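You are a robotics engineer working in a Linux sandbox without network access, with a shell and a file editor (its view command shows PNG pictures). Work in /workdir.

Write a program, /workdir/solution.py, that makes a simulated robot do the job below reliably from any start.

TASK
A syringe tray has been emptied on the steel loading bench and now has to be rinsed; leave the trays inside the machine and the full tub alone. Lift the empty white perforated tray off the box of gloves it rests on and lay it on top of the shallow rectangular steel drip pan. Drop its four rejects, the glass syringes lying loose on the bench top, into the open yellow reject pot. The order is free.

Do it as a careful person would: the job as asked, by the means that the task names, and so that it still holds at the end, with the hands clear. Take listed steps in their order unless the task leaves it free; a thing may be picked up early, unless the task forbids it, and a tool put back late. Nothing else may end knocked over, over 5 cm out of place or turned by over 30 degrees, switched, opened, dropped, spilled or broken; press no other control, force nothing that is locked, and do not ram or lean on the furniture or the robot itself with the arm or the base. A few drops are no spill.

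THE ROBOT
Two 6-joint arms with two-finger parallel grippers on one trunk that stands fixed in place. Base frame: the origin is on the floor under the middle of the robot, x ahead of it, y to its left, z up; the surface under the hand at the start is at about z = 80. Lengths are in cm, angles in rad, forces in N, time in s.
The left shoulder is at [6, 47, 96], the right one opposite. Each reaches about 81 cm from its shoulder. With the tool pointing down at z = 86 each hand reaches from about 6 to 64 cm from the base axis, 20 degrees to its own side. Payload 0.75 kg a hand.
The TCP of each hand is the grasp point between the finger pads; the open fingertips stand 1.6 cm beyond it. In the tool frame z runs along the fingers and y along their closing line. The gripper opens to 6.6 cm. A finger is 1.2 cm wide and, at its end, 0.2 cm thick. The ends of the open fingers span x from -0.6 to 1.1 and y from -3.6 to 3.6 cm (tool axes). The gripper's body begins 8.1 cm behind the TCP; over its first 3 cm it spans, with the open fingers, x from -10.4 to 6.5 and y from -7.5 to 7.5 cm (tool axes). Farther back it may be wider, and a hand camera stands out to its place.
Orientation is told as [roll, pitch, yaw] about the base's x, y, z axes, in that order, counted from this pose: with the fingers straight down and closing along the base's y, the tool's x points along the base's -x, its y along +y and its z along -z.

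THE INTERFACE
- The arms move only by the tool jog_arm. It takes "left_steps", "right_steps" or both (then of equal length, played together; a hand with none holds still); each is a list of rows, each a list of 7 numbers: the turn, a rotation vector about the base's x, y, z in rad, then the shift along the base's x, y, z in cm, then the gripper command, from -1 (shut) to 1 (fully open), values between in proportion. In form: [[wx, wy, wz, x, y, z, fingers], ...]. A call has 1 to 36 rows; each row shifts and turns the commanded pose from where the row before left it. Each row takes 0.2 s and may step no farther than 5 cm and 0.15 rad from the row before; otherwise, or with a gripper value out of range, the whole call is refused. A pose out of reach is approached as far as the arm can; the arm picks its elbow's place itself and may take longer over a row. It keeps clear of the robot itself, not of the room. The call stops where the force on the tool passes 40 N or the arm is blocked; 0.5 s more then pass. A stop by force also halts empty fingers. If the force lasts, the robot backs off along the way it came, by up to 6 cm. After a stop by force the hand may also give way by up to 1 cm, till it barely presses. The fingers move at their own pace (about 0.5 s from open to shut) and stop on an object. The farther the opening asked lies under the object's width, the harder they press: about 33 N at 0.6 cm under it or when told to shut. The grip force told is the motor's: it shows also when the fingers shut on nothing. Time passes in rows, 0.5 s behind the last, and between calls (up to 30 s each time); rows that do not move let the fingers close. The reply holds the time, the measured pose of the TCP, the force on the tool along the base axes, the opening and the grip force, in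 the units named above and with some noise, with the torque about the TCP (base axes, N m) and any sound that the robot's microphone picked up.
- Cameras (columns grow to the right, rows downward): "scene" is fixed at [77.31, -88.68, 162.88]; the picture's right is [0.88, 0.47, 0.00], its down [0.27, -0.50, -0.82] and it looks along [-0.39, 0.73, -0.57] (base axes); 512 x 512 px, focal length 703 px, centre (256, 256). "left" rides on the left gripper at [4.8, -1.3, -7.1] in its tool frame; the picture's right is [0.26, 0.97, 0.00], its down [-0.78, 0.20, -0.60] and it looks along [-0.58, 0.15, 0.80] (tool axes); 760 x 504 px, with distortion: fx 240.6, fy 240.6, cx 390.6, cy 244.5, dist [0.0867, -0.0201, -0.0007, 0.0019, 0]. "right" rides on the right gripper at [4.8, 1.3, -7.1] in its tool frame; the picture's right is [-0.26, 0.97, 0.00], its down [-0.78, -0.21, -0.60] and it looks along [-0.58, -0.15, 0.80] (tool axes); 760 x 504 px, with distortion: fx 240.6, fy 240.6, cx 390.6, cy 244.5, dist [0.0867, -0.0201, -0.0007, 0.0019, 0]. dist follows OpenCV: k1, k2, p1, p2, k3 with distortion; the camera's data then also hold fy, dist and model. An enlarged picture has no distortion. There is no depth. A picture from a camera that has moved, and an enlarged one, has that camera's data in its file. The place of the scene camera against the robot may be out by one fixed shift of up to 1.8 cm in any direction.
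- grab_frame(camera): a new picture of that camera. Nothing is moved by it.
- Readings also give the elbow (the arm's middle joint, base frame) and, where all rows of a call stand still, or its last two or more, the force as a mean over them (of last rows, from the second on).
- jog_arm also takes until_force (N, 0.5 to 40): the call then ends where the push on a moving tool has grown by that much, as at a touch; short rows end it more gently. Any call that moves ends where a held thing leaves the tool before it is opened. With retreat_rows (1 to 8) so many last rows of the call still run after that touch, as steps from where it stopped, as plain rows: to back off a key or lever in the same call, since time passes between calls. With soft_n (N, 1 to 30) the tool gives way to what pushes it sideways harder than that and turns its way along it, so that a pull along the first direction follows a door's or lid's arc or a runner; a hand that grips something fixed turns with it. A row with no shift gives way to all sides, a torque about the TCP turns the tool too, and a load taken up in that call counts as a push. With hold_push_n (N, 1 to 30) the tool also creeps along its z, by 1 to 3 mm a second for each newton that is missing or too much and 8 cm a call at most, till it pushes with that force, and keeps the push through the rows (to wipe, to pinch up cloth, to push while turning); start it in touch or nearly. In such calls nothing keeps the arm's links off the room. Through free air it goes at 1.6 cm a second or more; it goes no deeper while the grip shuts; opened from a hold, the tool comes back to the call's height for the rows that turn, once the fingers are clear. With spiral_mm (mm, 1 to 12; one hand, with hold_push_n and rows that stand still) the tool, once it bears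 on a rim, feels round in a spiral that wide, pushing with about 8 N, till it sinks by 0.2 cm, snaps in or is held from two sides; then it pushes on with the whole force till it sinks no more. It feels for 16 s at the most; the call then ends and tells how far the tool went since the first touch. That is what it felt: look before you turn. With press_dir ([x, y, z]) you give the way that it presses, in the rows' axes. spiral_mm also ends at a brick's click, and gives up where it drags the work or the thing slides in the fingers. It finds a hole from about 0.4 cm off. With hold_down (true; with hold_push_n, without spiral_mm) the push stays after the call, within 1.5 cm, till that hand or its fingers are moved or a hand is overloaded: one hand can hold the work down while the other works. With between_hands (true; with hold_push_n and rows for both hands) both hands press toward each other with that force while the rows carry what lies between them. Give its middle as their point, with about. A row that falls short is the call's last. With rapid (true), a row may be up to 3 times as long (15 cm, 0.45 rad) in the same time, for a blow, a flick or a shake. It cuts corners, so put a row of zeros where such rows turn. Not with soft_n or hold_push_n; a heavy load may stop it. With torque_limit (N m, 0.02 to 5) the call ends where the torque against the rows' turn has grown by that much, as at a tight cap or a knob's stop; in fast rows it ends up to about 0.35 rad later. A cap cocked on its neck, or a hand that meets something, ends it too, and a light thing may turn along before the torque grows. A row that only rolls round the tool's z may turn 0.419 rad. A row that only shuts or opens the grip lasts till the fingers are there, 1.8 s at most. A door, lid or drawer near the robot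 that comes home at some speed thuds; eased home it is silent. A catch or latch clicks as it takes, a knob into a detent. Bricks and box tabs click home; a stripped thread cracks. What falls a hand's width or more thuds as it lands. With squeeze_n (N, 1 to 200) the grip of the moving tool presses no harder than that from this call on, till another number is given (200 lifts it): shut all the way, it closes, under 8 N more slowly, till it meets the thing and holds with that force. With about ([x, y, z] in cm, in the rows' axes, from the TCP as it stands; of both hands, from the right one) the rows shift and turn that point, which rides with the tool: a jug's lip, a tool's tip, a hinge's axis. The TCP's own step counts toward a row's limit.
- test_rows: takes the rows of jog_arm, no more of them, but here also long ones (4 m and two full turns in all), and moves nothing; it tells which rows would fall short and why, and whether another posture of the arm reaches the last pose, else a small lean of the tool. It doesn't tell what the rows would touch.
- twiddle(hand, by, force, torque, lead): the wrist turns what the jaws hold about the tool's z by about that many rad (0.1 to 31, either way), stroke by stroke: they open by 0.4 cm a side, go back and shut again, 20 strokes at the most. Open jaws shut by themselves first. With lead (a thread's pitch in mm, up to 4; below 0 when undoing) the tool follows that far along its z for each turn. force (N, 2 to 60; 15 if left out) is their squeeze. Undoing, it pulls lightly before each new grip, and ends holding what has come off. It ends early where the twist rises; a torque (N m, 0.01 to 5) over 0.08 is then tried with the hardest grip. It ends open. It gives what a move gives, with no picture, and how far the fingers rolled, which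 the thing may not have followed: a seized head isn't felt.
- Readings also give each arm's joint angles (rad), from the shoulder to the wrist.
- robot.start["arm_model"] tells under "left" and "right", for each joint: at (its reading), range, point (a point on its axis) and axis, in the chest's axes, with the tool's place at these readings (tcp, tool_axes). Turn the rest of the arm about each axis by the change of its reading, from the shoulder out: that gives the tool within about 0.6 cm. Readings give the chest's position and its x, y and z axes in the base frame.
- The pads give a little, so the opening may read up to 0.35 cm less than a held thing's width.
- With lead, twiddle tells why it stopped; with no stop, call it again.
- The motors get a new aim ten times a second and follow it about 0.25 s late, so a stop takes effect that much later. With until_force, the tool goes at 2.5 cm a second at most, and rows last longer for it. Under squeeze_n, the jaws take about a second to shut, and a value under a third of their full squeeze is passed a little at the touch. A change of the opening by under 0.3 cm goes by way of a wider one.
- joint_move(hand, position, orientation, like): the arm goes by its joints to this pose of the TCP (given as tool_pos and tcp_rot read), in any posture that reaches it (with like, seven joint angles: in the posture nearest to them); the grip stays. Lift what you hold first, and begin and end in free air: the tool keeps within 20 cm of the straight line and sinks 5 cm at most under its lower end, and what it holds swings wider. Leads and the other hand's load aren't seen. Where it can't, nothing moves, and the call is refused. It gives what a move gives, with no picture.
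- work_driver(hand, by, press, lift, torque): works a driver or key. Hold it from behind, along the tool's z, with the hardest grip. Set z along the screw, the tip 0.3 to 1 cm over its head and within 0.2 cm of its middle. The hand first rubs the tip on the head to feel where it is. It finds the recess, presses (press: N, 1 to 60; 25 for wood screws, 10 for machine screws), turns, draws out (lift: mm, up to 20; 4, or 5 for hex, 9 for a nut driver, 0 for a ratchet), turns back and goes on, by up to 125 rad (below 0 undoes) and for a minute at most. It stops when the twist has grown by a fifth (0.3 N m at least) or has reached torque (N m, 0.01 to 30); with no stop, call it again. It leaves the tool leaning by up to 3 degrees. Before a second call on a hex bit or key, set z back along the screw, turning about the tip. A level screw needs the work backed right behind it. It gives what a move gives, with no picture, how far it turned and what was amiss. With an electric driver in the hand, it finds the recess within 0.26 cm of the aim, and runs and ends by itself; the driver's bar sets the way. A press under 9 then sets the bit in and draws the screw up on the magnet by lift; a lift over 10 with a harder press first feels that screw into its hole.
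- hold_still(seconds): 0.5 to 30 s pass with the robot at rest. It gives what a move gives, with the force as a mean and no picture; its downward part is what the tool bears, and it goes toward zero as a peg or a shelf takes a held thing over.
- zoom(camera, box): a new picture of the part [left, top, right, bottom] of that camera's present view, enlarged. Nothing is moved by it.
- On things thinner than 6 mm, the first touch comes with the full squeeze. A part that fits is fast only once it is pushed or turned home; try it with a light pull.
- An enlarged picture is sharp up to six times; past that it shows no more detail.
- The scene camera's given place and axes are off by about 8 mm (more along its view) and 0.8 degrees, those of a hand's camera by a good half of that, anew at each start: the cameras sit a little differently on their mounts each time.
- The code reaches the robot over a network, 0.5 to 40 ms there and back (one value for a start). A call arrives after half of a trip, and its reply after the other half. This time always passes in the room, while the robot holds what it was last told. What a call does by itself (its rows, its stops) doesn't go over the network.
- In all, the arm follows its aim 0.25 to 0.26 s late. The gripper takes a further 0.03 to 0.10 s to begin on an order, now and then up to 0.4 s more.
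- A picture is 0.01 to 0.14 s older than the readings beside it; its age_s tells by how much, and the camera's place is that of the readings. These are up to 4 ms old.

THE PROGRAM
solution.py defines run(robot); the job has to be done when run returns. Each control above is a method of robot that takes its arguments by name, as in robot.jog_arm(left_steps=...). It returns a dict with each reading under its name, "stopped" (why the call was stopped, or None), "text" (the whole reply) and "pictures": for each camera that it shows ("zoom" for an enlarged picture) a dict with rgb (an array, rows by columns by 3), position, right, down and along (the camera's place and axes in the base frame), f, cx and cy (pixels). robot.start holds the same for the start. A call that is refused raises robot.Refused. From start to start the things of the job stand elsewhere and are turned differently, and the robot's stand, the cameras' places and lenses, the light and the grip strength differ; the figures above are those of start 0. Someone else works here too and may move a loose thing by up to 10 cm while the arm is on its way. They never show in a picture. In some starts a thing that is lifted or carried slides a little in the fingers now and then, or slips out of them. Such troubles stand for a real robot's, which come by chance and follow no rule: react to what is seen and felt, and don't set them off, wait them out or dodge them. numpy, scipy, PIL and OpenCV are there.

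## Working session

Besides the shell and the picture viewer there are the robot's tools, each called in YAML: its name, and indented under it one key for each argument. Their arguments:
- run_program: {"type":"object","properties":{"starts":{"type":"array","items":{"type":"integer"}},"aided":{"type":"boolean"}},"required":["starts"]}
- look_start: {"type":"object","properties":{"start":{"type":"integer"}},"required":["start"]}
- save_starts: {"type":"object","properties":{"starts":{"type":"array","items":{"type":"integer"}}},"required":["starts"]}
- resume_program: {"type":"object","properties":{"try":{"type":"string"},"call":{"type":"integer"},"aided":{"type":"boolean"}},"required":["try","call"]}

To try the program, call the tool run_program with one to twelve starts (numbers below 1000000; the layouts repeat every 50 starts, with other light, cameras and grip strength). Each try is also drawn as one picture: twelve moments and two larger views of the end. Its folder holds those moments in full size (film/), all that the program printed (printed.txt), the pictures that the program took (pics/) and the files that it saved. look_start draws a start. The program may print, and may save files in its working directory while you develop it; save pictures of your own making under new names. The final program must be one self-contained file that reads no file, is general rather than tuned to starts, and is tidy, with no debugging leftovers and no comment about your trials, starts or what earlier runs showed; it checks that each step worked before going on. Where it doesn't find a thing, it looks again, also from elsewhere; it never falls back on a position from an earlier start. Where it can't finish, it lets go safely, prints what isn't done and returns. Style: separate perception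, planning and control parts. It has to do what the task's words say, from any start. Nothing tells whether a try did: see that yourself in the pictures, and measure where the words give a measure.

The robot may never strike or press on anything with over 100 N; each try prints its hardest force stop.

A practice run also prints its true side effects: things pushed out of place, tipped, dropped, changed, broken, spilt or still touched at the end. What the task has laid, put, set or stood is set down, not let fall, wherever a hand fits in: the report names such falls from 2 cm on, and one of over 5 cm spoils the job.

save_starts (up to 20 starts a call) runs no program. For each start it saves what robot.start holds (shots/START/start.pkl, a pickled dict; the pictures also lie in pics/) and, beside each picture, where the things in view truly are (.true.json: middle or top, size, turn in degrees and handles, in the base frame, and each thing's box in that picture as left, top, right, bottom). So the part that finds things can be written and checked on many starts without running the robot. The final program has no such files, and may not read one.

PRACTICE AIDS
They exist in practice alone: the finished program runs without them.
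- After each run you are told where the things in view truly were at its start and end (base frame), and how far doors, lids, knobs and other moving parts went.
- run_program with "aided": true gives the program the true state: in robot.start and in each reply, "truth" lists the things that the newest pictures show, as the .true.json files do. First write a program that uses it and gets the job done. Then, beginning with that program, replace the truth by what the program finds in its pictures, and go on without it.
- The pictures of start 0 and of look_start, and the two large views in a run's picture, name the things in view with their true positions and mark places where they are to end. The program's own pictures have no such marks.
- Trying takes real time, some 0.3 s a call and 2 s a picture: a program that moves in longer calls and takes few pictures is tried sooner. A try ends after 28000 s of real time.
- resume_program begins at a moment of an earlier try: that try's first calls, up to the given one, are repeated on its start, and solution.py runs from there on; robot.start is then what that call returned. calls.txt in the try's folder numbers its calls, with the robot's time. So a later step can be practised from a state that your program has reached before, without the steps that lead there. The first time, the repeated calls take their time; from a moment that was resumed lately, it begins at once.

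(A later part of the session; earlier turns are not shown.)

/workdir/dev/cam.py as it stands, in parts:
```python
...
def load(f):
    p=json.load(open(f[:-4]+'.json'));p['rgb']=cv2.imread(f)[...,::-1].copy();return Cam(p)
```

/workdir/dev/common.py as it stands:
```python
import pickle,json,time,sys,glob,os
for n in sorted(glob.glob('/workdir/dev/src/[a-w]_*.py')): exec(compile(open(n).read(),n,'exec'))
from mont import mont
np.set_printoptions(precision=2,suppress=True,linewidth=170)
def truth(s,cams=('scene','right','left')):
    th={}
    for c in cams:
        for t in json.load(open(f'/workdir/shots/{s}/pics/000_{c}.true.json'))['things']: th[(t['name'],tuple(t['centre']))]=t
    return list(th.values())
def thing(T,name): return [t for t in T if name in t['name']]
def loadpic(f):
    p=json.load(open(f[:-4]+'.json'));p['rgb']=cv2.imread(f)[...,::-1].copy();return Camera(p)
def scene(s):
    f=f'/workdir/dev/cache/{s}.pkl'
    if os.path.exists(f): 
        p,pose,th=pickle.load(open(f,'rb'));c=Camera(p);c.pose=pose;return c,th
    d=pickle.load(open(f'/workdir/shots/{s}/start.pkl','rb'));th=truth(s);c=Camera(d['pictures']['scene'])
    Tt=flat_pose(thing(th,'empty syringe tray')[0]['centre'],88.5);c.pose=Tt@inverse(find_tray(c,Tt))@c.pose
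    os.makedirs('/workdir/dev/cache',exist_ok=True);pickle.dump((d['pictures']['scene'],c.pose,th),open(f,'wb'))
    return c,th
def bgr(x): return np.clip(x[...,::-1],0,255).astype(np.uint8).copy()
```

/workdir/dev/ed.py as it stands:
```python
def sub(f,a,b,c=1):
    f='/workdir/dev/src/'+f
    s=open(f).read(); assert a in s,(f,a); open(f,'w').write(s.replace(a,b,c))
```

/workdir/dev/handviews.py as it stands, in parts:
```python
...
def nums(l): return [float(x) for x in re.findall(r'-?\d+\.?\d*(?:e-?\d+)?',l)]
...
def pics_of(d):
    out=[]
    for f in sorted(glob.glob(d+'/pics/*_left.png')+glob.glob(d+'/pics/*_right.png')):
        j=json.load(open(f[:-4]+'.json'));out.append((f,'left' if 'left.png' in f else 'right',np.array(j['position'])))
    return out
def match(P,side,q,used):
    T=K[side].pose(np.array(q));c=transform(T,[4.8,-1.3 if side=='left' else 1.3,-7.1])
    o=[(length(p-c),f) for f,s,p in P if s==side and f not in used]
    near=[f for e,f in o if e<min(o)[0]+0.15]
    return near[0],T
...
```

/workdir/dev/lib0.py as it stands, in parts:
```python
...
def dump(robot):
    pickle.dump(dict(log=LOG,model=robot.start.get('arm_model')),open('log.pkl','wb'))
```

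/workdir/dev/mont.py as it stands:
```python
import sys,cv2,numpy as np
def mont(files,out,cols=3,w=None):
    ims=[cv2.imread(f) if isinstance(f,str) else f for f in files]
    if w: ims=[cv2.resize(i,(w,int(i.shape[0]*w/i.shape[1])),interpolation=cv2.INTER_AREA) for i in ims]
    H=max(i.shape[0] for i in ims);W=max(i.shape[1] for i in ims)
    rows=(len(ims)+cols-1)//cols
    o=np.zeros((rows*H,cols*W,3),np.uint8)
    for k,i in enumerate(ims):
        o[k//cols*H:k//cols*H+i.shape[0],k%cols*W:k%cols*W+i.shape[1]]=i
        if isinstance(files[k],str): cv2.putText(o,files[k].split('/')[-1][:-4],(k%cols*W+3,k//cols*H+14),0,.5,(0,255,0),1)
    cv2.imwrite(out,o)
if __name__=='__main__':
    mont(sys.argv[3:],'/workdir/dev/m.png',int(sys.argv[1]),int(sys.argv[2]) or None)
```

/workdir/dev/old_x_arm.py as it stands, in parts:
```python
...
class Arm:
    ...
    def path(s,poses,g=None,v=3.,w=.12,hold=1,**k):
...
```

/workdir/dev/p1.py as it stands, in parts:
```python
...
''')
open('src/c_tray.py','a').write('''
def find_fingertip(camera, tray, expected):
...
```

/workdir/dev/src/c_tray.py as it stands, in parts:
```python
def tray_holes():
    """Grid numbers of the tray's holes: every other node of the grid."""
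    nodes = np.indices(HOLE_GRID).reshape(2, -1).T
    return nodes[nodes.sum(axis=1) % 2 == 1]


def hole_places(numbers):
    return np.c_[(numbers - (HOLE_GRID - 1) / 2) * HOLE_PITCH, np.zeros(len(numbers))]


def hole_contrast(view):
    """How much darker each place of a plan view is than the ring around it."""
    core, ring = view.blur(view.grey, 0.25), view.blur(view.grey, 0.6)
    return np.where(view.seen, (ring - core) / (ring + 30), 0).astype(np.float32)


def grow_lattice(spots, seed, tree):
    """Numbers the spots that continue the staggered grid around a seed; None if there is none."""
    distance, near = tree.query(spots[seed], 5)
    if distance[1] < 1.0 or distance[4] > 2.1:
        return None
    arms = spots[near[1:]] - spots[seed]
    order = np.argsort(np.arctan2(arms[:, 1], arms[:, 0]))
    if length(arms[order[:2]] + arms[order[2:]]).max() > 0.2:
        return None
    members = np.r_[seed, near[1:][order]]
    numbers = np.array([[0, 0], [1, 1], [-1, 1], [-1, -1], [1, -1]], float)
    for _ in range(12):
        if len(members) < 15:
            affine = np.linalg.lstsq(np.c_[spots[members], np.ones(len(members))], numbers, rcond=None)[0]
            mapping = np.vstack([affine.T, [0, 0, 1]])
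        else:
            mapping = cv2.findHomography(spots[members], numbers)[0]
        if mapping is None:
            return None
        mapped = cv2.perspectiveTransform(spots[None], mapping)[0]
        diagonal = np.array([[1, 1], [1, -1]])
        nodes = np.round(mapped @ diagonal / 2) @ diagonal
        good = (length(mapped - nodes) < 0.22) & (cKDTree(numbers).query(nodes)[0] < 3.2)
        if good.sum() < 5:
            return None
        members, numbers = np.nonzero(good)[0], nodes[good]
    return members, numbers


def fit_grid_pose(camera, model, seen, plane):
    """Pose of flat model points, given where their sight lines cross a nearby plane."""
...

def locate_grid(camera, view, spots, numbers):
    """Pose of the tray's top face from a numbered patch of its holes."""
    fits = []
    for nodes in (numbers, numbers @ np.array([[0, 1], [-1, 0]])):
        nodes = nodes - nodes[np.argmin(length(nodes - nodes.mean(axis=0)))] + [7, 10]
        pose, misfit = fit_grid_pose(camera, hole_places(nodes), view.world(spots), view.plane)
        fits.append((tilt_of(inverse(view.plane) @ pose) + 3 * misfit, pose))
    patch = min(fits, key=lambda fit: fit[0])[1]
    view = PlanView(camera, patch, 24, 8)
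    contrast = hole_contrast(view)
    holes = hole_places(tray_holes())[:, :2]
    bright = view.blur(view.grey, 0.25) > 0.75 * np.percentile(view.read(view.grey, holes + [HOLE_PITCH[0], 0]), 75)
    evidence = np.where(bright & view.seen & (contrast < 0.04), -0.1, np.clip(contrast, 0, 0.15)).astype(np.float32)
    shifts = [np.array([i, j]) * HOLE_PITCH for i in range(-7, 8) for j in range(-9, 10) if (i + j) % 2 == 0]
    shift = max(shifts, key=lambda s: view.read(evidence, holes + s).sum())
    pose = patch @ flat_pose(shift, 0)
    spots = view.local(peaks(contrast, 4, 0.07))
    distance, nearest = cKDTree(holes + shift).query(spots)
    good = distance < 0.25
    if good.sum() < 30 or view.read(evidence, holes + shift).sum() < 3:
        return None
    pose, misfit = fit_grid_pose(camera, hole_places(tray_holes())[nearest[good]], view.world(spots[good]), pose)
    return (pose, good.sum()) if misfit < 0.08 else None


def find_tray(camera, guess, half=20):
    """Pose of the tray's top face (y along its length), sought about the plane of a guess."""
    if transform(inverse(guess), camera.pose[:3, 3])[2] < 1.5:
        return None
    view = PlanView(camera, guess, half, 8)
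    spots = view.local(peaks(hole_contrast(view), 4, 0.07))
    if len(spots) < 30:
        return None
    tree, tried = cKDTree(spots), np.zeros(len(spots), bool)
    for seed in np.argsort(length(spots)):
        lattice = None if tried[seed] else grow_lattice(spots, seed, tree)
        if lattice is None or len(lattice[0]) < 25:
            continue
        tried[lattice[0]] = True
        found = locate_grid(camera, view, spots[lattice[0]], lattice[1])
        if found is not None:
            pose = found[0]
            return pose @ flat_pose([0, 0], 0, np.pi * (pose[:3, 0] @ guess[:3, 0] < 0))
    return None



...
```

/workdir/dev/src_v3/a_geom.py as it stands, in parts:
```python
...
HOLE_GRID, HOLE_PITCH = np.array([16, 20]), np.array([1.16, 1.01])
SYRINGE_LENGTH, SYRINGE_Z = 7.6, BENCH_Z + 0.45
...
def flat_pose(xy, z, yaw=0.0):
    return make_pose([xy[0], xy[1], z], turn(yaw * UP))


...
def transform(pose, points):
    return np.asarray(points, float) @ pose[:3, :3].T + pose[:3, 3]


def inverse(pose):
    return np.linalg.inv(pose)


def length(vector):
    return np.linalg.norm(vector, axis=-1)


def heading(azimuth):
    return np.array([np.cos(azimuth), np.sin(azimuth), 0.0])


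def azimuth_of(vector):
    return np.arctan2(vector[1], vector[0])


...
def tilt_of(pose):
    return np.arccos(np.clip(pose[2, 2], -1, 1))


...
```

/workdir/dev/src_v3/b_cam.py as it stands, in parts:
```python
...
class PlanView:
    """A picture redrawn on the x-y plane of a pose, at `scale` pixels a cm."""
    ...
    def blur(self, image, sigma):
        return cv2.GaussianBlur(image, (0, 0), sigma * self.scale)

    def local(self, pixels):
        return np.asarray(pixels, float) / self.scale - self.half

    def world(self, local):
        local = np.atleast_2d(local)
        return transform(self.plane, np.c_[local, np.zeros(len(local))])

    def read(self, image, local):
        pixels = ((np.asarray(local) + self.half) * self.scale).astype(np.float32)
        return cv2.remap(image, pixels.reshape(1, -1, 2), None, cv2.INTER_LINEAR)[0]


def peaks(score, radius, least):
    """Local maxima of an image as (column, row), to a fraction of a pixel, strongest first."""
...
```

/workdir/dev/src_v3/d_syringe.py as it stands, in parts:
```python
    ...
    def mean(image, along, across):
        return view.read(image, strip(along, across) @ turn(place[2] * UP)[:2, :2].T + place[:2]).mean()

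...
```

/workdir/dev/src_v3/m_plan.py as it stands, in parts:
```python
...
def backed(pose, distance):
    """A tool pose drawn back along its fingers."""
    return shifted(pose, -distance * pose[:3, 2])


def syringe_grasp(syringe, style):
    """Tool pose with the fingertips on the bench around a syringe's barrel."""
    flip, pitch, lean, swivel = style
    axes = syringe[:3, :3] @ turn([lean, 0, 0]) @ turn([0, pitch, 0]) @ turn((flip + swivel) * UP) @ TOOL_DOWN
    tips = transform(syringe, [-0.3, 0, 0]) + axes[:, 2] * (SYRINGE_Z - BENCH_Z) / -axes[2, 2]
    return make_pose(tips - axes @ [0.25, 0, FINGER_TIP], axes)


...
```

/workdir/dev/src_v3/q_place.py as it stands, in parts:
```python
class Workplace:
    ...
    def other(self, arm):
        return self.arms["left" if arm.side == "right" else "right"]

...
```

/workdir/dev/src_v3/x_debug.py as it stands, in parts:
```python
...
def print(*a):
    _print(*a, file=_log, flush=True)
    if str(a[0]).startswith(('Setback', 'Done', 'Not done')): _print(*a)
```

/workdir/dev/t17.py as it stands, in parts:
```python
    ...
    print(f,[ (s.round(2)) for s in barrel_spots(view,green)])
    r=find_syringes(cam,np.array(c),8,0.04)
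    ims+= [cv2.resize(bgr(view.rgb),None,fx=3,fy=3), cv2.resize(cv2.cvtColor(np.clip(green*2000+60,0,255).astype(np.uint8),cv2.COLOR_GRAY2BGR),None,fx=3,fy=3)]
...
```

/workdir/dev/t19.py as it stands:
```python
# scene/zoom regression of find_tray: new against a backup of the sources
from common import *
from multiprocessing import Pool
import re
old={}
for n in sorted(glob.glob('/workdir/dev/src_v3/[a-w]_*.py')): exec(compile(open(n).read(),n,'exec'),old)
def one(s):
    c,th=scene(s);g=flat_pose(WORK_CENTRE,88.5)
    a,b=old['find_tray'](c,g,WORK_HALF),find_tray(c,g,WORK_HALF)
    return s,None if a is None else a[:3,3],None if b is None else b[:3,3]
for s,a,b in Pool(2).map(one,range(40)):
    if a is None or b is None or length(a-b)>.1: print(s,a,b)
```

View /workdir/dev/m.png

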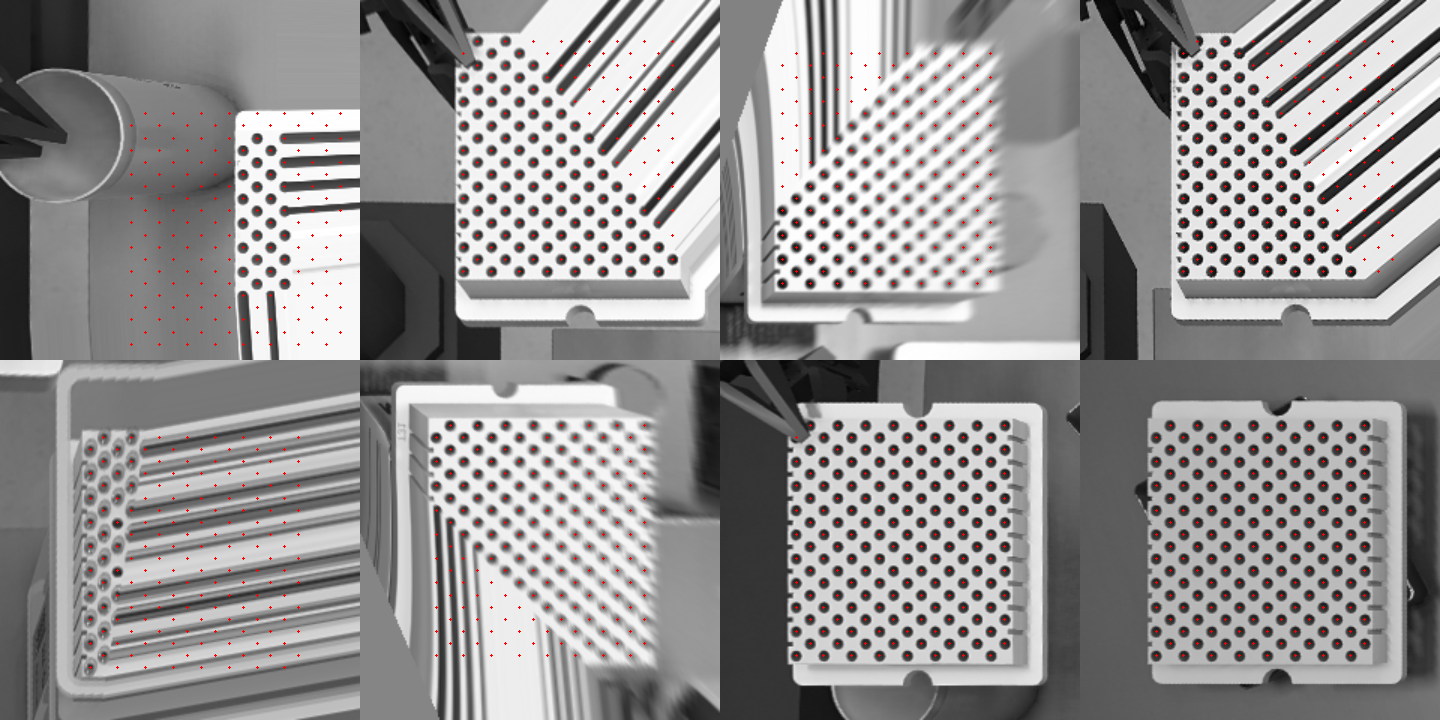

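```bash
cd /workdir/dev; python3 - <<'EOF'
from ed import sub
s=open('src/c_tray.py').read()
a=s.index('def locate_grid');b=s.index('def find_tray')
s=s[:a]+'''def grid_offset(view):
    """The shift by whole holes that lays the tray's grid best over a plan view of a patch of it, and its score."""
    nodes = np.indices(2 * HOLE_GRID).reshape(2, -1).T - HOLE_GRID // 2
    grey, seen = [view.read(image, hole_places(nodes)[:, :2]).reshape(2 * HOLE_GRID)
                  for image in (view.blur(view.grey, 0.25), view.seen.astype(np.float32))]
    around = np.sort([np.roll(grey, step, axis) for step in (1, -1) for axis in (0, 1)], axis=0)
    # A hole that does not show counts for less where it is dark, as a hand may be in front.
    missing = np.where(around[2] > 0.45 * np.percentile(grey[seen > 0], 90), 0.03, 0.02)
    evidence = seen * (np.clip((around[1] - grey) / (around[1] + 30), -0.03, 0.15) - missing)
    score, *shift = max((evidence[tuple((tray_holes() + HOLE_GRID // 2 + [i, j]).T)].sum(), i, j)
                        for i in range(-7, 8) for j in range(-9, 10) if (i + j) % 2 == 0)
    return shift * HOLE_PITCH, score


def locate_grid(camera, view, spots, numbers):
    """Pose of the tray's top face from a numbered patch of its holes; None if the rest does not bear it out."""
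    fits = []
    for nodes in (numbers, numbers @ np.array([[0, 1], [-1, 0]])):
        nodes = nodes - nodes[np.argmin(length(nodes - nodes.mean(axis=0)))] + [7, 10]
        pose, misfit = fit_grid_pose(camera, hole_places(nodes), view.world(spots), view.plane)
        fits.append((tilt_of(inverse(view.plane) @ pose) + 3 * misfit, pose))
    view = PlanView(camera, min(fits, key=lambda fit: fit[0])[1], 24, 8)
    shift, score = grid_offset(view)
    holes, spots = hole_places(tray_holes()), view.local(peaks(hole_contrast(view), 4, 0.07))
    distance, nearest = cKDTree(holes[:, :2] + shift).query(spots)
    good = distance < 0.25
    if good.sum() < 30 or score < 5:
        return None
    pose, misfit = fit_grid_pose(camera, holes[nearest[good]], view.world(spots[good]), view.plane @ flat_pose(shift, 0))
    return pose if misfit < 0.08 else None


'''+s[b:]
s=s.replace('''        found = locate_grid(camera, view, spots[lattice[0]], lattice[1])
        if found is not None:
            pose = found[0]
''','''        pose = locate_grid(camera, view, spots[lattice[0]], lattice[1])
        if pose is not None:
''').replace('return None\n\n\n\ndef','return None\n\n\ndef')
open('src/c_tray.py','w').write(s)
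EOF
python3 t18.py; python3 t19.py
cat > t23.py <<'EOF'
from common import *
R=pickle.load(open('N.pkl','rb'));o=[]
for name,grey,seen in R:
    v=PlanView.__new__(PlanView);v.scale=8;v.half=np.array([24.,24]);v.grey=grey.astype(np.float32);v.seen=seen
    s,sc=grid_offset(v);o.append(sc)
    if s.any(): print(name,s,sc)
print(np.sort(o)[:10])
EOF
python3 t23.py
```

```text
014_start12:164_l [57.4  27.79 87.79] [56.21 26.83 87.83]
017_start1025:196_r [ 48.74  -0.28 107.53] [ 51.06  -0.4  107.64]
none ['017_start1025:192_r']
014_start12:164_l [-1.16 -1.01] 15.023384786326204
016_start11:232_z [ 2.32 -2.02] 12.823719253748422
016_start15:184_z [1.16 1.01] 3.720000184774399
017_start1023:191_z [ 2.32 -2.02] 10.541250523589552
017_start1025:156_z [8.12 7.07] 1.6092281379003546
[ 1.61  3.72 10.54 12.82 14.57 15.02 15.63 15.71 16.82 16.83]
```

```bash
cd /workdir/dev; cat > src/d_syringe.py <<'EOF'
def green_excess(view):
    """How much greener each place of a plan view is than the surface around it."""
    red, green, blue = np.log(view.blur(view.rgb, 0.12) + 25).transpose(2, 0, 1)
    excess = []
    for ratio, weight in ((green - red, 1), (green - blue, 2)):
        coded = np.clip(128 + 250 * ratio, 0, 255).astype(np.uint8)
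        around = (cv2.medianBlur(coded, 2 * int(2 * view.scale) + 1).astype(np.float32) - 128) / 250
        excess.append(weight * (ratio - around))
    return np.where(view.seen, np.clip(np.minimum(*excess), -0.03, 0.2), 0).astype(np.float32)


def strip(along, across):
    """A grid of points over a rectangle, given as two ranges."""
    return np.stack(np.meshgrid(np.arange(along[0], along[1] + 0.01, 0.2),
                                np.arange(across[0], across[1] + 0.01, 0.1)), -1).reshape(-1, 2)


class SyringeView(PlanView):
    """A plan view of the bench that tells how much a place (x, y, yaw towards the cap) looks like a syringe."""

    def __init__(self, camera, plane, half):
        super().__init__(camera, plane, half, 8)
        green, grey = green_excess(self), self.blur(self.grey, 0.12)
        usual = np.median(grey[self.seen]) if self.seen.any() else 0
        # A glint along the barrel takes the colour of the glass beside it.
        glint = grey > 1.15 * cv2.morphologyEx(grey, cv2.MORPH_OPEN, np.ones((5, 5), np.uint8))
        self.green = np.where(glint, cv2.morphologyEx(green, cv2.MORPH_CLOSE, np.ones((5, 5), np.uint8)), green)
        self.shade = np.where(self.seen, -np.log(np.maximum(grey + 25, 0.5 * (usual + 25))), -5).astype(np.float32)

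    def evidence(self, places):
        """Greenness of the barrel and darkness of the cap at each of some places."""
        x, y, yaw = np.atleast_2d(places).T[..., None]

        def mean(image, along, across):
            u, v = strip(along, across).T
            points = np.stack([x + u * np.cos(yaw) - v * np.sin(yaw), y + u * np.sin(yaw) + v * np.cos(yaw)], -1)
            return self.read(image, points).mean(axis=-1)

        def ridge(image, along):
            return mean(image, along, (-0.3, 0.3)) - (mean(image, along, (0.7, 1.0)) + mean(image, along, (-1.0, -0.7))) / 2

        cap = ridge(self.shade, (2.4, 3.6)) - 0.5 * ridge(self.shade, (4.1, 4.5)) - 0.5 * ridge(self.shade, (1.2, 1.8))
        return ridge(self.green, (-3.6, 1.8)), cap

    def likeness(self, places):
        barrel, cap = self.evidence(places)
        return barrel + 0.15 * np.minimum(cap, 15 * barrel)

    def fit(self, start):
        """The pose of the syringe that fits best near a place, with its evidence."""
        simplex = start + np.vstack([np.zeros(3), np.diag([0.25, 0.25, 0.08])])
        place = minimize(lambda place: -self.likeness(place)[0], start, method="Nelder-Mead",
                         options=dict(initial_simplex=simplex, xatol=0.02, fatol=1e-3)).x
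        return self.plane @ flat_pose(place[:2], 0, place[2]), *np.ravel(self.evidence(place))

    def barrel_spots(self):
        """Places and directions where a thin green bar shows."""
        reach = int(3 * self.scale)
        x, y = np.meshgrid(*[np.arange(-reach, reach + 1) / self.scale] * 2)
        yaws, scores = np.arange(0, np.pi, np.pi / 24), []
        for yaw in yaws:
            along, across = x * np.cos(yaw) + y * np.sin(yaw), y * np.cos(yaw) - x * np.sin(yaw)
            halves = []
            for half in (np.abs(along - 1.3) < 1.3, np.abs(along + 1.3) < 1.3):
                core, *sides = [(half & (np.abs(across - middle) < width)).astype(np.float32)
                                for middle, width in ((0, 0.35), (0.95, 0.25), (-0.95, 0.25))]
                halves += [cv2.filter2D(self.green, -1, core / core.sum() - side / side.sum()) for side in sides]
            scores.append(np.min(halves, axis=0))
        best = np.argmax(scores, axis=0)
        spots = peaks(np.max(scores, axis=0), int(0.7 * self.scale), 0.02)[:16]
        return [np.r_[self.local(spot), yaws[best[int(round(spot[1])), int(round(spot[0]))]]] for spot in spots]


def find_syringes(camera, centre, half):
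    """Poses of the syringes lying on the bench around a centre; x points from the middle to the cap."""
    view, found = SyringeView(camera, flat_pose(centre, SYRINGE_Z), half), []
    for x, y, yaw in view.barrel_spots():
        starts = [np.r_[[x, y] + slide * heading(way)[:2], way] for way in (yaw, yaw + np.pi)
                  for slide in np.arange(-1, 3.6, 0.5)]
        pose, barrel, cap = view.fit(starts[np.argmax(view.likeness(starts))])
        if 0.022 < barrel < 0.1 and 0.15 < cap < 1 and all(length(pose[:3, 3] - other[:3, 3]) > 0.8 for other in found):
            found.append(pose)
            print('      syr', pose[:2, 3], round(np.degrees(azimuth_of(pose[:3, 0]))), round(float(barrel), 3), round(float(cap), 2))  #dbg
    return found


def track_syringe(camera, syringe, reach):
    """Pose of a syringe that is expected near a pose, pointing about the same way; None if there is none."""
    view = SyringeView(camera, syringe, reach + 5)
    places = np.array(list(itertools.product(np.arange(-reach, reach + 0.1, 0.5), np.arange(-reach, reach + 0.1, 0.25),
                                             np.arange(-0.2, 0.21, 0.08))))
    pose, barrel, cap = view.fit(places[np.argmax(view.likeness(places) * (1 - 0.02 * places[:, 1] ** 2))])
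    print('      trk', pose[:2, 3], round(np.degrees(azimuth_of(pose[:3, 0]))), round(float(barrel), 3), round(float(cap), 2))  #dbg
    return pose if barrel > 0.014 and cap > 0.04 else None


EOF
python3 - <<'EOF'
from ed import sub
sub('b_cam.py','''        pixels = ((np.asarray(local) + self.half) * self.scale).astype(np.float32)
        return cv2.remap(image, pixels.reshape(1, -1, 2), None, cv2.INTER_LINEAR)[0]''','''        """Values of an image of the view's size at a list, or a 2-D array, of local points."""
        pixels = ((np.asarray(local) + self.half) * self.scale).astype(np.float32)
        return cv2.remap(image, pixels.reshape(-1, pixels.shape[-2], 2), None, cv2.INTER_LINEAR).reshape(pixels.shape[:-1])''')
EOF
cat > syrviews.py <<'EOF'
from handviews import *
out=[]
for d in sorted(sum([glob.glob(f'/workdir/runs/{a}_start*') for a in sys.argv[1:]],[])):
    if not os.path.exists(d+'/log.txt'): continue
    L=open(d+'/log.txt').read().split('\n');P=pics_of(d);used=set();style=None;stage=0;fresh=False
    for l in L:
        m=re.match(r'   ([lr]) t=.*q=\[(.*?)\]',l)
        if m: side,q,fresh={'l':'left','r':'right'}[m.group(1)],nums(m.group(2)),True
        if l.startswith('   take'): style=np.radians(nums(l)[2:6]);stage=0;fresh=False
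        if style is not None and fresh and (' syr ' in l or ' trk ' in l or 'not where it was' in l):
            fresh=False
            f,T=match(P,side,q,used);used.add(f);stage+=1
            S=backed(T,-(6 if stage==1 else 2))@inverse(syringe_grasp(flat_pose([0,0],SYRINGE_Z),style))@flat_pose([0,0],SYRINGE_Z)
            out.append((d.split('/')[-1]+':'+os.path.basename(f)[:5],f,flat_pose(S[:2,3],SYRINGE_Z,azimuth_of(S[:3,0])),stage))
            if stage==2: style=None
        if 'Setback' in l: style=None
print(len(out));pickle.dump(out,open('S.pkl','wb'))
EOF
python3 syrviews.py 014 016 017
cat > t24.py <<'EOF'
from common import *
from multiprocessing import Pool
S=pickle.load(open('S.pkl','rb'))
old={'print':lambda *a:None}
for n in sorted(glob.glob('/workdir/dev/src_v3/[a-w]_*.py')): exec(compile(open(n).read(),n,'exec'),old)
import common
def one(s):
    name,f,E,stage=s;c=loadpic(f);log=[];common.print=lambda *a:log.append(a)
    T=track_syringe(c,E,4 if stage==1 else 1.5)
    O=min(old['find_syringes'](c,E[:3,3],8,0.04),key=lambda p:length(p[:3,3]-E[:3,3]),default=None)
    v=PlanView(c,T if T is not None else E,(7,4),16);im=bgr(v.rgb);cv2.rectangle(im,(51,56),(173,72),(0,0,255) if T is not None else (255,0,0),1)
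    cv2.putText(im,name.replace('_start','/'),(2,10),0,.4,(255,255,0),1)
    return T,O,log[0][3:],im
R=Pool(2).map(one,S);ims=[]
for s,(T,O,ev,im) in zip(S,R):
    bad=T is None or O is None or length(T[:3,3]-O[:3,3])>.3 or ev[0]<.02
    if bad: print(s[0],s[3],None if T is None else (inverse(s[2])@T)[:2,3],None if O is None else (inverse(s[2])@O)[:2,3],ev);ims.append(im)
print(np.percentile([r[2] for r in R],[0,2,10,50,100],axis=0).T.round(3).tolist())
mont(ims[:42],'m.png',6)
EOF
time python3 t24.py
```

```text
288
017_start1026:049_r 2 [-0.22 -0.21] [-5.01 -0.45] (0.039, 0.39)
017_start1026:124_r 1 [ 0.18 -0.38] None (0.024, 0.34)
017_start1026:127_r 2 None None (0.006, 0.09)
017_start1031:018_r 2 [ 0.02 -0.95] None (0.029, 0.59)
017_start1031:128_r 1 [ 1.2  -2.09] None (0.016, 0.24)
017_start1031:140_r 2 [-0.12 -0.55] None (0.029, 0.53)
017_start1031:150_r 2 [ 0.01 -0.51] [-1.54 -0.49] (0.035, 0.43)
[[0.006, 0.031, 0.037, 0.046, 0.063], [0.07, 0.235, 0.34, 0.44, 0.7]]
real	1m53.421s
user	3m18.785s
sys	0m3.219s
```

View /workdir/dev/m.png

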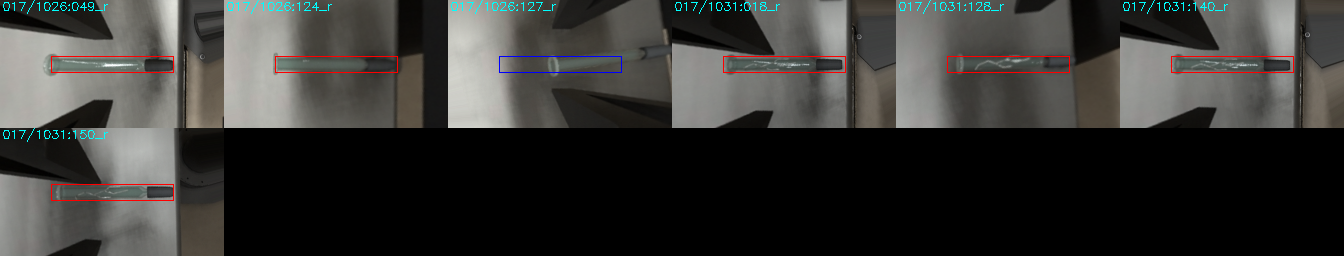

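```bash
cd /workdir/dev; cat > t25.py <<'EOF'
from handviews import *
import common
from multiprocessing import Pool
jobs=[]
for d in sorted(sum([glob.glob(f'/workdir/runs/{a}_start*') for a in sys.argv[1:]],[])):
    if not os.path.exists(d+'/log.txt'): continue
    L=open(d+'/log.txt').read().split('\n');P=pics_of(d);used=set()
    for l in L:
        m=re.match(r'   ([lr]) t=.*q=\[(.*?)\]',l)
        if m: side,q={'l':'left','r':'right'}[m.group(1)],nums(m.group(2))
        if 'pot in survey' in l:
            f,T=match(P,side,q,used);used.add(f);jobs.append((f,T[:2,3]+[4,0]))
old={'print':lambda *a:None};common.print=lambda *a:None
for n in sorted(glob.glob('/workdir/dev/src_v3/[a-w]_*.py')): exec(compile(open(n).read(),n,'exec'),old)
def one(j):
    c=loadpic(j[0]);return [np.array([p[:2,3] for p in fn(c,j[1],(16,22))]).reshape(-1,2) for fn in (old['find_syringes'],find_syringes)]
n=0
for j,(a,b) in zip(jobs,Pool(2).map(one,jobs)):
    n+=len(b)
    lost=[p for p in a if not len(b) or length(b-p).min()>.4];new=[p for p in b if not len(a) or length(a-p).min()>.4]
    if lost or new: print(j[0][14:],'lost',lost,'new',new)
print(len(jobs),n)
EOF
time python3 t25.py 016 017; cd ../runs; grep -n -B12 "does not see the pot" 017_start1032/log.txt | cut -c1-180 | head -40
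```

```text
016_start15/pics/008_right.png lost [] new [array([27.32, 10.64])]
016_start15/pics/077_right.png lost [] new [array([27.96,  9.98])]
016_start17/pics/008_right.png lost [array([36.87,  7.5 ])] new [array([36.3 ,  7.54])]
016_start17/pics/108_right.png lost [] new [array([32.06,  8.89])]
016_start18/pics/124_right.png lost [] new [array([27.65, 11.21]), array([25.8 , 11.58])]
016_start21/pics/042_right.png lost [] new [array([31.3 , 10.58])]
016_start21/pics/078_right.png lost [] new [array([30.28, 10.92])]
016_start21/pics/112_right.png lost [] new [array([32.05,  9.72])]
016_start21/pics/145_right.png lost [] new [array([31.74,  9.58])]
126 294
65-      pot in hand None
66-      pot (array([33.55, 21.13, 91.7 ]), array([0., 0., 0.]))
67-   l t=120.5 n=5  p=[ 28.12  24.34 107.79] w=0.7 gf=16.6 F=[ 1. -8. -2.] q=[ 1.12 -0.66  2.44 -1.    0.64  1.36] 
68-      pot in hand None
69-      pot (array([33.58, 21.15, 91.7 ]), array([0., 0., 0.]))
70-   l t=126.9 n=28  p=[22.9  -7.84 87.7 ] w=0.7 gf=16.8 F=[-4. 25. -1.] q=[ 1.37  0.83  0.92 -0.28  1.33  1.44] 
71-   l t=128.4 n=5  p=[24.07 -8.58 82.78] w=0.7 gf=17.0 F=[-6. 24.  1.] q=[ 1.34  0.92  0.89 -0.26  1.25  1.41] 
72-   l t=129.4 n=2  p=[24.37 -8.56 82.63] w=0.7 gf=16.9 F=[-6. 20.  3.] q=[ 1.34  0.93  0.89 -0.27  1.25  1.41] 
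73-   l t=131.7 n=9 {'hold_push_n': 2} p=[24.87 -8.85 81.76] w=0.7 gf=16.8 F=[-4. 11.  8.] q=[ 1.33  0.94  0.89 -0.27  1.22  1.41] 
74-   l t=133.2 n=4  p=[24.87 -9.04 81.77] w=2.16 gf=0.0 F=[-3. 13.  6.] q=[ 1.33  0.94  0.89 -0.27  1.21  1.41] 
75-   l t=135.0 n=6  p=[23.57 -7.97 84.28] w=2.17 gf=0.1 F=[ 1.  0. -8.] q=[ 1.35  0.9   0.88 -0.27  1.32  1.41] 
76-      pot (array([33.58, 21.15, 91.7 ]), array([0., 0., 0.]))
77:Setback: the left hand's camera does not see the pot
--
104-   l t=193.0 n=32  p=[ 28.51  23.39 103.52] w=0.67 gf=17.3 F=[  4. -12.   3.] q=[ 1.12 -0.54  2.44 -0.99  0.65  1.34] 
105-      pot in hand None
106-      pot (array([33.55, 21.16, 91.7 ]), array([0., 0., 0.]))
107-   l t=194.9 n=5  p=[ 27.85  24.76 108.19] w=0.67 gf=17.4 F=[ 4. -7.  1.] q=[ 1.12 -0.69  2.44 -0.98  0.65  1.34] 
108-      pot in hand None
109-      pot (array([33.56, 21.13, 91.7 ]), array([0., 0., 0.]))
110-   l t=201.6 n=29  p=[22.92 -8.74 87.5 ] w=0.67 gf=17.5 F=[-4. 27. -2.] q=[ 1.37  0.87  0.83 -0.28  1.37  1.4 ] 
111-   l t=203.1 n=5  p=[24.1  -9.46 82.72] w=0.67 gf=17.2 F=[-3. 10.  3.] q=[ 1.35  0.97  0.81 -0.27  1.3   1.39] 
112-   l t=205.4 n=9 {'hold_push_n': 2} p=[24.42 -9.65 81.75] w=0.67 gf=17.0 F=[-6. 22.  7.] q=[ 1.34  0.99  0.8  -0.27  1.27  1.39] 
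113-   l t=206.9 n=4  p=[24.48 -9.66 81.74] w=2.11 gf=0.1 F=[-7. 26.  8.] q=[ 1.34  0.99  0.8  -0.27  1.28  1.38] 
114-   l t=208.7 n=6  p=[23.27 -8.93 84.24] w=2.17 gf=0.1 F=[ 1. -0. -8.] q=[ 1.36  0.97  0.76 -0.26  1.39  1.38] 
115-      pot (array([33.61, 21.14, 91.7 ]), array([0., 0., 0.]))
116:Setback: the left hand's camera does not see the pot
--
143-      pot in hand None
144-      pot (array([33.54, 21.13, 91.7 ]), array([0., 0., 0.]))
145-   l t=267.0 n=5  p=[ 27.95  24.72 108.5 ] w=0.68 gf=18.5 F=[ 5. -8.  3.] q=[ 1.11 -0.69  2.44 -0.98  0.64  1.33] 
146-      pot in hand None
147-      pot (array([33.55, 21.13, 91.7 ]), array([0., 0., 0.]))
148-   l t=273.7 n=30  p=[22.87 -9.53 87.22] w=0.68 gf=17.9 F=[-5. 29. -2.] q=[ 1.37  0.92  0.76 -0.28  1.4   1.36] 
149-   l t=275.2 n=5  p=[ 23.78 -10.23  82.94] w=0.68 gf=18.1 F=[-4. 16.  3.] q=[ 1.35  1.    0.73 -0.26  1.33  1.35] 
150-   l t=276.2 n=2  p=[ 24.22 -10.1   82.6 ] w=0.68 gf=17.9 F=[-5. 19.  3.] q=[ 1.35  1.01  0.73 -0.26  1.32  1.35] 
151-   l t=278.5 n=9 {'hold_push_n': 2} p=[ 24.5  -10.35  81.73] w=0.68 gf=18.2 F=[-7. 26.  7.] q=[ 1.34  1.03  0.73 -0.26  1.3   1.34] 
152-   l t=280.0 n=4  p=[ 24.55 -10.31  81.73] w=1.95 gf=0.1 F=[  0. -13.  14.] q=[ 1.34  1.02  0.73 -0.26  1.3   1.34] 
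153-   l t=281.8 n=6  p=[23.36 -9.52 84.22] w=2.18 gf=0.1 F=[ 1. -1. -8.] q=[ 1.36  0.99  0.72 -0.26  1.4   1.34] 
154-      pot (array([33.6 , 21.11, 91.7 ]), array([0., 0., 0.]))
real	3m55.035s
user	7m13.732s
sys	0m5.670s
```

```bash
cd /workdir/runs; grep -n -B7 -A3 "passed its limit" 017_start1025/log.txt | grep -v Setback | cut -c1-220 | head -60
```

```text
113-   r t=161.8 n=29  p=[ 33.31   8.67 101.57] w=0.68 gf=17.8 F=[-14. -25.  -9.] q=[ 1.1   0.62  0.89  0.06  1.12 -0.01] 
114-      pot in hand (array([34.92, 13.75, 92.89]), array([0., 0., 0.]))
115-      pot (array([34.87, 11.39, 91.7 ]), array([0., 0., 0.]))
116-   r t=164.0 n=7  p=[35.25 13.63 95.75] w=0.68 gf=17.6 F=[-14. -32.  -7.] q=[ 1.12  0.92  0.53 -0.    1.16  0.01] 
117-   r t=165.0 n=2  p=[34.88 13.64 95.99] w=0.68 gf=17.7 F=[-14. -32.  -7.] q=[ 1.13  0.93  0.5  -0.01  1.19  0.02] 
118-      pot in hand (array([34.9 , 11.17, 91.36]), array([0., 0., 0.]))
119-      pot (array([35.01, 11.32, 91.7 ]), array([0., 0., 0.]))
120:   r t=166.7 n=3  p=[34.81 13.44 90.74] w=0.68 gf=17.2 F=[-13. -27.  -5.] q=[ 1.13  0.94  0.66 -0.01  1.07  0.02] ['stops so far: 1, the hardest at 40 N', 'stopped in row 3 (right hand): the force on the tool passed 
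122-   r t=168.6 n=7  p=[34.97 13.79 96.05] w=0.68 gf=17.0 F=[ 2.  3. -8.] q=[ 1.13  0.86  0.64 -0.01  1.07  0.02] ['stops so far: 1, the hardest at 40 N']
123-   drop (np.float64(1.491989269817119), (np.float64(1.1121398635102084), np.float64(1.0471975511965976), np.float64(-0.5)))
124-   r t=170.2 n=3  p=[34.95 13.78 98.81] w=0.68 gf=17.3 F=[ 3.  6. -5.] q=[ 1.13  0.82  0.64 -0.01  1.07  0.02] ['stops so far: 1, the hardest at 40 N']
--
129-   r t=175.2 n=3  p=[34.87 13.62 95.81] w=0.68 gf=17.1 F=[-15. -33.  -8.] q=[ 1.13  0.91  0.55 -0.01  1.16  0.01] ['stops so far: 1, the hardest at 40 N']
130-      pot in hand (array([35.01, 11.26, 91.48]), array([0., 0., 0.]))
131-      pot (array([34.98, 11.35, 91.7 ]), array([0., 0., 0.]))
132-   r t=176.6 n=3  p=[34.87 13.69 92.25] w=0.68 gf=17.5 F=[ 9. 20.  5.] q=[ 1.13  0.92  0.65 -0.01  1.07  0.02] ['stops so far: 1, the hardest at 40 N']
133-   r t=177.5 n=2  p=[34.89 13.56 91.73] w=0.68 gf=17.6 F=[15. 33.  2.] q=[ 1.13  0.92  0.66 -0.01  1.06  0.01] ['stops so far: 1, the hardest at 40 N']
134-   r t=178.4 n=2  p=[35.01 13.53 92.08] w=0.68 gf=17.2 F=[-2. -3. -9.] q=[ 1.13  0.92  0.66 -0.01  1.06  0.02] ['stops so far: 1, the hardest at 40 N']
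135-   r t=179.4 n=2  p=[35.12 13.6  93.14] w=0.68 gf=17.3 F=[ -1.  -2. -10.] q=[ 1.12  0.91  0.63 -0.01  1.08  0.01] ['stops so far: 1, the hardest at 40 N']
136:   r t=180.5 n=4  p=[35.18 13.64 94.11] w=2.17 gf=0.0 F=[-14. -27.  -7.] q=[ 1.12  0.9   0.63 -0.    1.08  0.01] ['heard: thud', 'stops so far: 2, the hardest at 40 N', 'stopped in row 2 (right hand): the force on th
138-   r t=182.0 n=5  p=[35.24 13.77 97.08] w=2.17 gf=0.0 F=[-2. -4. -9.] q=[ 1.12  0.87  0.61 -0.    1.09  0.01] ['stops so far: 2, the hardest at 40 N']
139-   drop (np.float64(1.491989269817119), (np.float64(1.1121398635102084), np.float64(1.0471975511965976), np.float64(-0.5)))
140-   r t=184.4 n=7  p=[ 33.45   8.73 100.96] w=2.17 gf=0.1 F=[13. 28.  6.] q=[ 1.11  0.6   0.95  0.    1.06 -0.  ] ['stops so far: 2, the hardest at 40 N']
```

```bash
cd /workdir/dev; cat > t26.py <<'EOF'
from common import *
ims=[]
for f,c in (('016_start15/pics/008_right',(27.3,10.6)),('016_start17/pics/108_right',(32,8.9)),('016_start18/pics/124_right',(27,11)),('016_start21/pics/042_right',(31.3,10.6))):
    cam=loadpic(f'/workdir/runs/{f}.png');v=SyringeView(cam,flat_pose(c,SYRINGE_Z),(12,8));im=cv2.resize(bgr(v.rgb),None,fx=2,fy=2)
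    for T in find_syringes(cam,np.array([30.,-10]),(16,22)):
        a,b=(transform(T,[[-3.8,0,0],[3.8,0,0]])[:,:2]-c+[12,8])*16
        cv2.line(im,tuple(a.astype(int)),tuple(b.astype(int)),(0,0,255),1);cv2.circle(im,tuple(b.astype(int)),3,(0,0,255),1)
    ims.append(im)
fs=sorted(glob.glob('/workdir/runs/017_start1032/pics/*_left.png'))[1:9]
print(fs)
mont(ims+fs,'m.png',4,384)
EOF
python3 t26.py; sed -n 40,66p ../runs/017_start1032/log.txt | cut -c1-170
```

```text
      syr [28.43 10.22] 166 0.064 0.93
      syr [30.35  9.92] -178 0.066 0.34
      syr [25.33 -8.06] 179 0.047 0.4
      syr [ 25.22 -12.99] 178 0.05 0.44
      syr [ 25.09 -17.94] 178 0.047 0.5
      syr [ 24.9 -22.9] 178 0.04 0.48
      syr [26.1  -3.78] -177 0.04 0.41
      syr [36.33  7.22] -179 0.025 0.38
      syr [32.32  8.68] 153 0.027 0.35
      syr [25.72 -3.42] -178 0.044 0.45
      syr [25.38 11.63] 169 0.043 0.65
      syr [27.66 11.2 ] -174 0.039 0.62
      syr [ 25.74 -14.7 ] 176 0.042 0.39
      syr [25.85 -9.77] 177 0.04 0.38
      syr [26.08 -4.91] 178 0.036 0.39
      syr [35.69  8.88] -178 0.033 0.36
      syr [34.8   9.03] 177 0.034 0.37
['/workdir/runs/017_start1032/pics/015_left.png', '/workdir/runs/017_start1032/pics/017_left.png', '/workdir/runs/017_start1032/pics/024_left.png', '/workdir/runs/017_start1032/pics/029_left.png', '/workdir/runs/017_start1032/pics/033_left.png', '/workdir/runs/017_start1032/pics/037_left.png', '/workdir/runs/017_start1032/pics/054_left.png', '/workdir/runs/017_start1032/pics/056_left.png']
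   r t=73.7 n=24  p=[ 26.11 -10.49 104.27] w=6.59 gf=0.1 F=[ -8. -16.  -9.] q=[1.04 0.23 1.34 0.05 1.62 1.04] 
      pot (array([33.58, 21.12, 91.7 ]), array([0., 0., 0.]))
      pot in survey (array([31.93, 18.82, 91.17]), array([0., 0., 0.]))
      syr [ 26.6 -11.2] 180 0.05 0.48
      syr [26.61 -6.17] 180 0.048 0.43
      syr [ 26.63 -16.23] 180 0.043 0.48
   take left [26.61 -6.17] [180.  15.   0.   0.] 3.2 None
   r t=88.7 n=24  p=[ 42.57 -58.09 105.51] w=6.59 gf=0.0 F=[12. -3.  4.] q=[-0.3  -0.38  2.18  0.04  0.52 -0.04] 
   l t=94.9 n=28  p=[25.03 -5.59 87.01] w=5.57 gf=0.1 F=[-6. 23. -1.] q=[ 1.32  0.79  1.   -0.27  1.31  1.38] 
      pot (array([33.56, 21.15, 91.7 ]), array([0., 0., 0.]))
      syr [24.35 -8.1 ] 180 0.054 0.34
   l t=97.2 n=4  p=[24.36 -8.09 83.45] w=3.18 gf=0.1 F=[-5. 24.  3.] q=[ 1.34  0.92  0.89 -0.27  1.29  1.4 ] 
      syr [24.32 -8.04] 180 0.054 0.44
      syr [ 24.34 -13.07] 179 0.034 0.65
   l t=98.8 n=2  p=[24.23 -8.27 82.57] w=3.18 gf=0.0 F=[-5. 19.  3.] q=[ 1.34  0.93  0.88 -0.27  1.27  1.41] 
   l t=99.7 n=2  p=[24.18 -8.28 82.21] w=3.18 gf=0.0 F=[  3. -10.   4.] q=[ 1.34  0.93  0.89 -0.27  1.26  1.41] 
   l t=100.7 n=2  p=[24.44 -7.77 82.07] w=3.18 gf=0.1 F=[-5. 20. -1.] q=[ 1.33  0.93  0.9  -0.26  1.27  1.41] 
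   l t=101.6 n=2  p=[24.48 -7.92 82.09] w=3.18 gf=0.0 F=[  4. -11.   1.] q=[ 1.33  0.93  0.9  -0.26  1.26  1.41] 
   l t=103.9 n=9 {'hold_push_n': 3} p=[24.62 -8.4  81.75] w=3.09 gf=0.1 F=[-4.  9. 10.] q=[ 1.33  0.94  0.9  -0.27  1.24  1.41] 
   l t=105.9 n=4 {'hold_push_n': 3} p=[24.67 -8.55 81.75] w=1.67 gf=1.8 F=[-1. -4.  9.] q=[ 1.33  0.94  0.9  -0.27  1.23  1.41] 
   l t=108.0 n=6 {'squeeze_n': 15} p=[24.68 -8.56 81.75] w=0.7 gf=17.1 F=[-2.  4.  7.] q=[ 1.33  0.94  0.9  -0.27  1.23  1.41] 
   l t=109.5 n=5  p=[23.43 -7.56 84.24] w=0.7 gf=16.9 F=[-1.  1. -9.] q=[ 1.35  0.9   0.88 -0.26  1.34  1.41] 
   drop (np.float64(1.0355377318434063), (np.float64(-0.40357638604884155), np.float64(0.6108652381980153), np.float64(1.0)))
   l t=112.1 n=7  p=[23.59 -9.27 98.47] w=0.7 gf=16.4 F=[  3. -16.  -1.] q=[ 1.35  0.69  0.83 -0.26  1.36  1.4 ] 
   l t=118.5 n=29  p=[ 28.63  22.93 103.06] w=0.7 gf=16.9 F=[  3. -12.   2.] q=[ 1.13 -0.51  2.44 -1.01  0.64  1.37] 
      pot in hand None
      pot (array([33.55, 21.13, 91.7 ]), array([0., 0., 0.]))
```

View /workdir/dev/m.png

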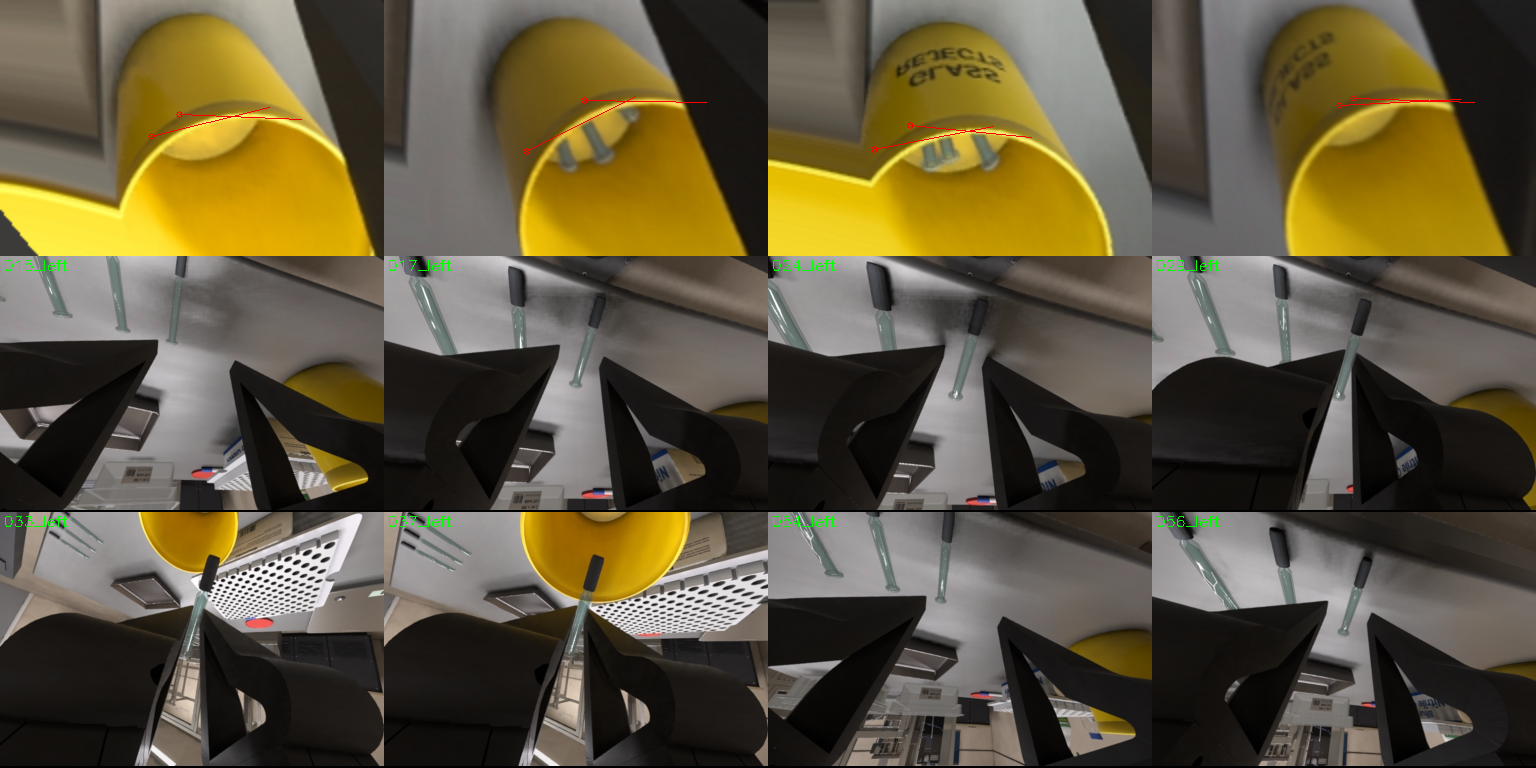

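```bash
cd /workdir/dev; cat > t27.py <<'EOF'
from common import *
ims=[]
for s,c,n in (('1022',(45,-13),(150,230)),('1027',(52,-10),(150,215))):
  fs=[f for f in sorted(glob.glob(f'/workdir/runs/017_start{s}/pics/*_scene.png')+glob.glob(f'/workdir/runs/017_start{s}/pics/*_zoom.png')) if n[0]<=int(os.path.basename(f)[:3])<=n[1] and 'scene' in f][:7]
  for f in fs:
    cam=loadpic(f);v=PlanView(cam,flat_pose(c,82.8),22,5);im=bgr(v.rgb);cv2.putText(im,s+' '+os.path.basename(f)[:5],(2,10),0,.4,(255,255,0),1);ims.append(im)
  ims+=[np.zeros_like(im)]*(7-len(fs))
  print(s,cam.pose[:3,3])
mont(ims,'m.png',7)
EOF
python3 t27.py; grep -n "pan" ../runs/017_start1027/log.txt | head -12; cat ../runs/017_start1027/printed.txt | cut -c1-100 | uniq -c
```

```text
1022 [ 81.65 -49.82 149.44]
1027 [ 49.53 -64.85 158.86]
2:      pan (array([ 61.4, -14.7,  82.8]), array([ 0. ,  0. , 17.4]))
133:      pan (array([ 61.4 , -14.69,  82.8 ]), array([ 0. ,  0. , 17.4]))
187:      pan under tray None
188:      pan under tray (array([ 59.91, -15.27,  82.8 ]), array([ 0. ,  0. , 23.5]))
192:      pan None
193:      pan None
196:      pan None
198:      pan None
200:      pan None
202:      pan None
203:Setback: the pan is nowhere to be seen
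210:      pan under tray None
      7 Setback: the pan is nowhere to be seen
      1 Not done: the tray does not lie on the drip pan.
```

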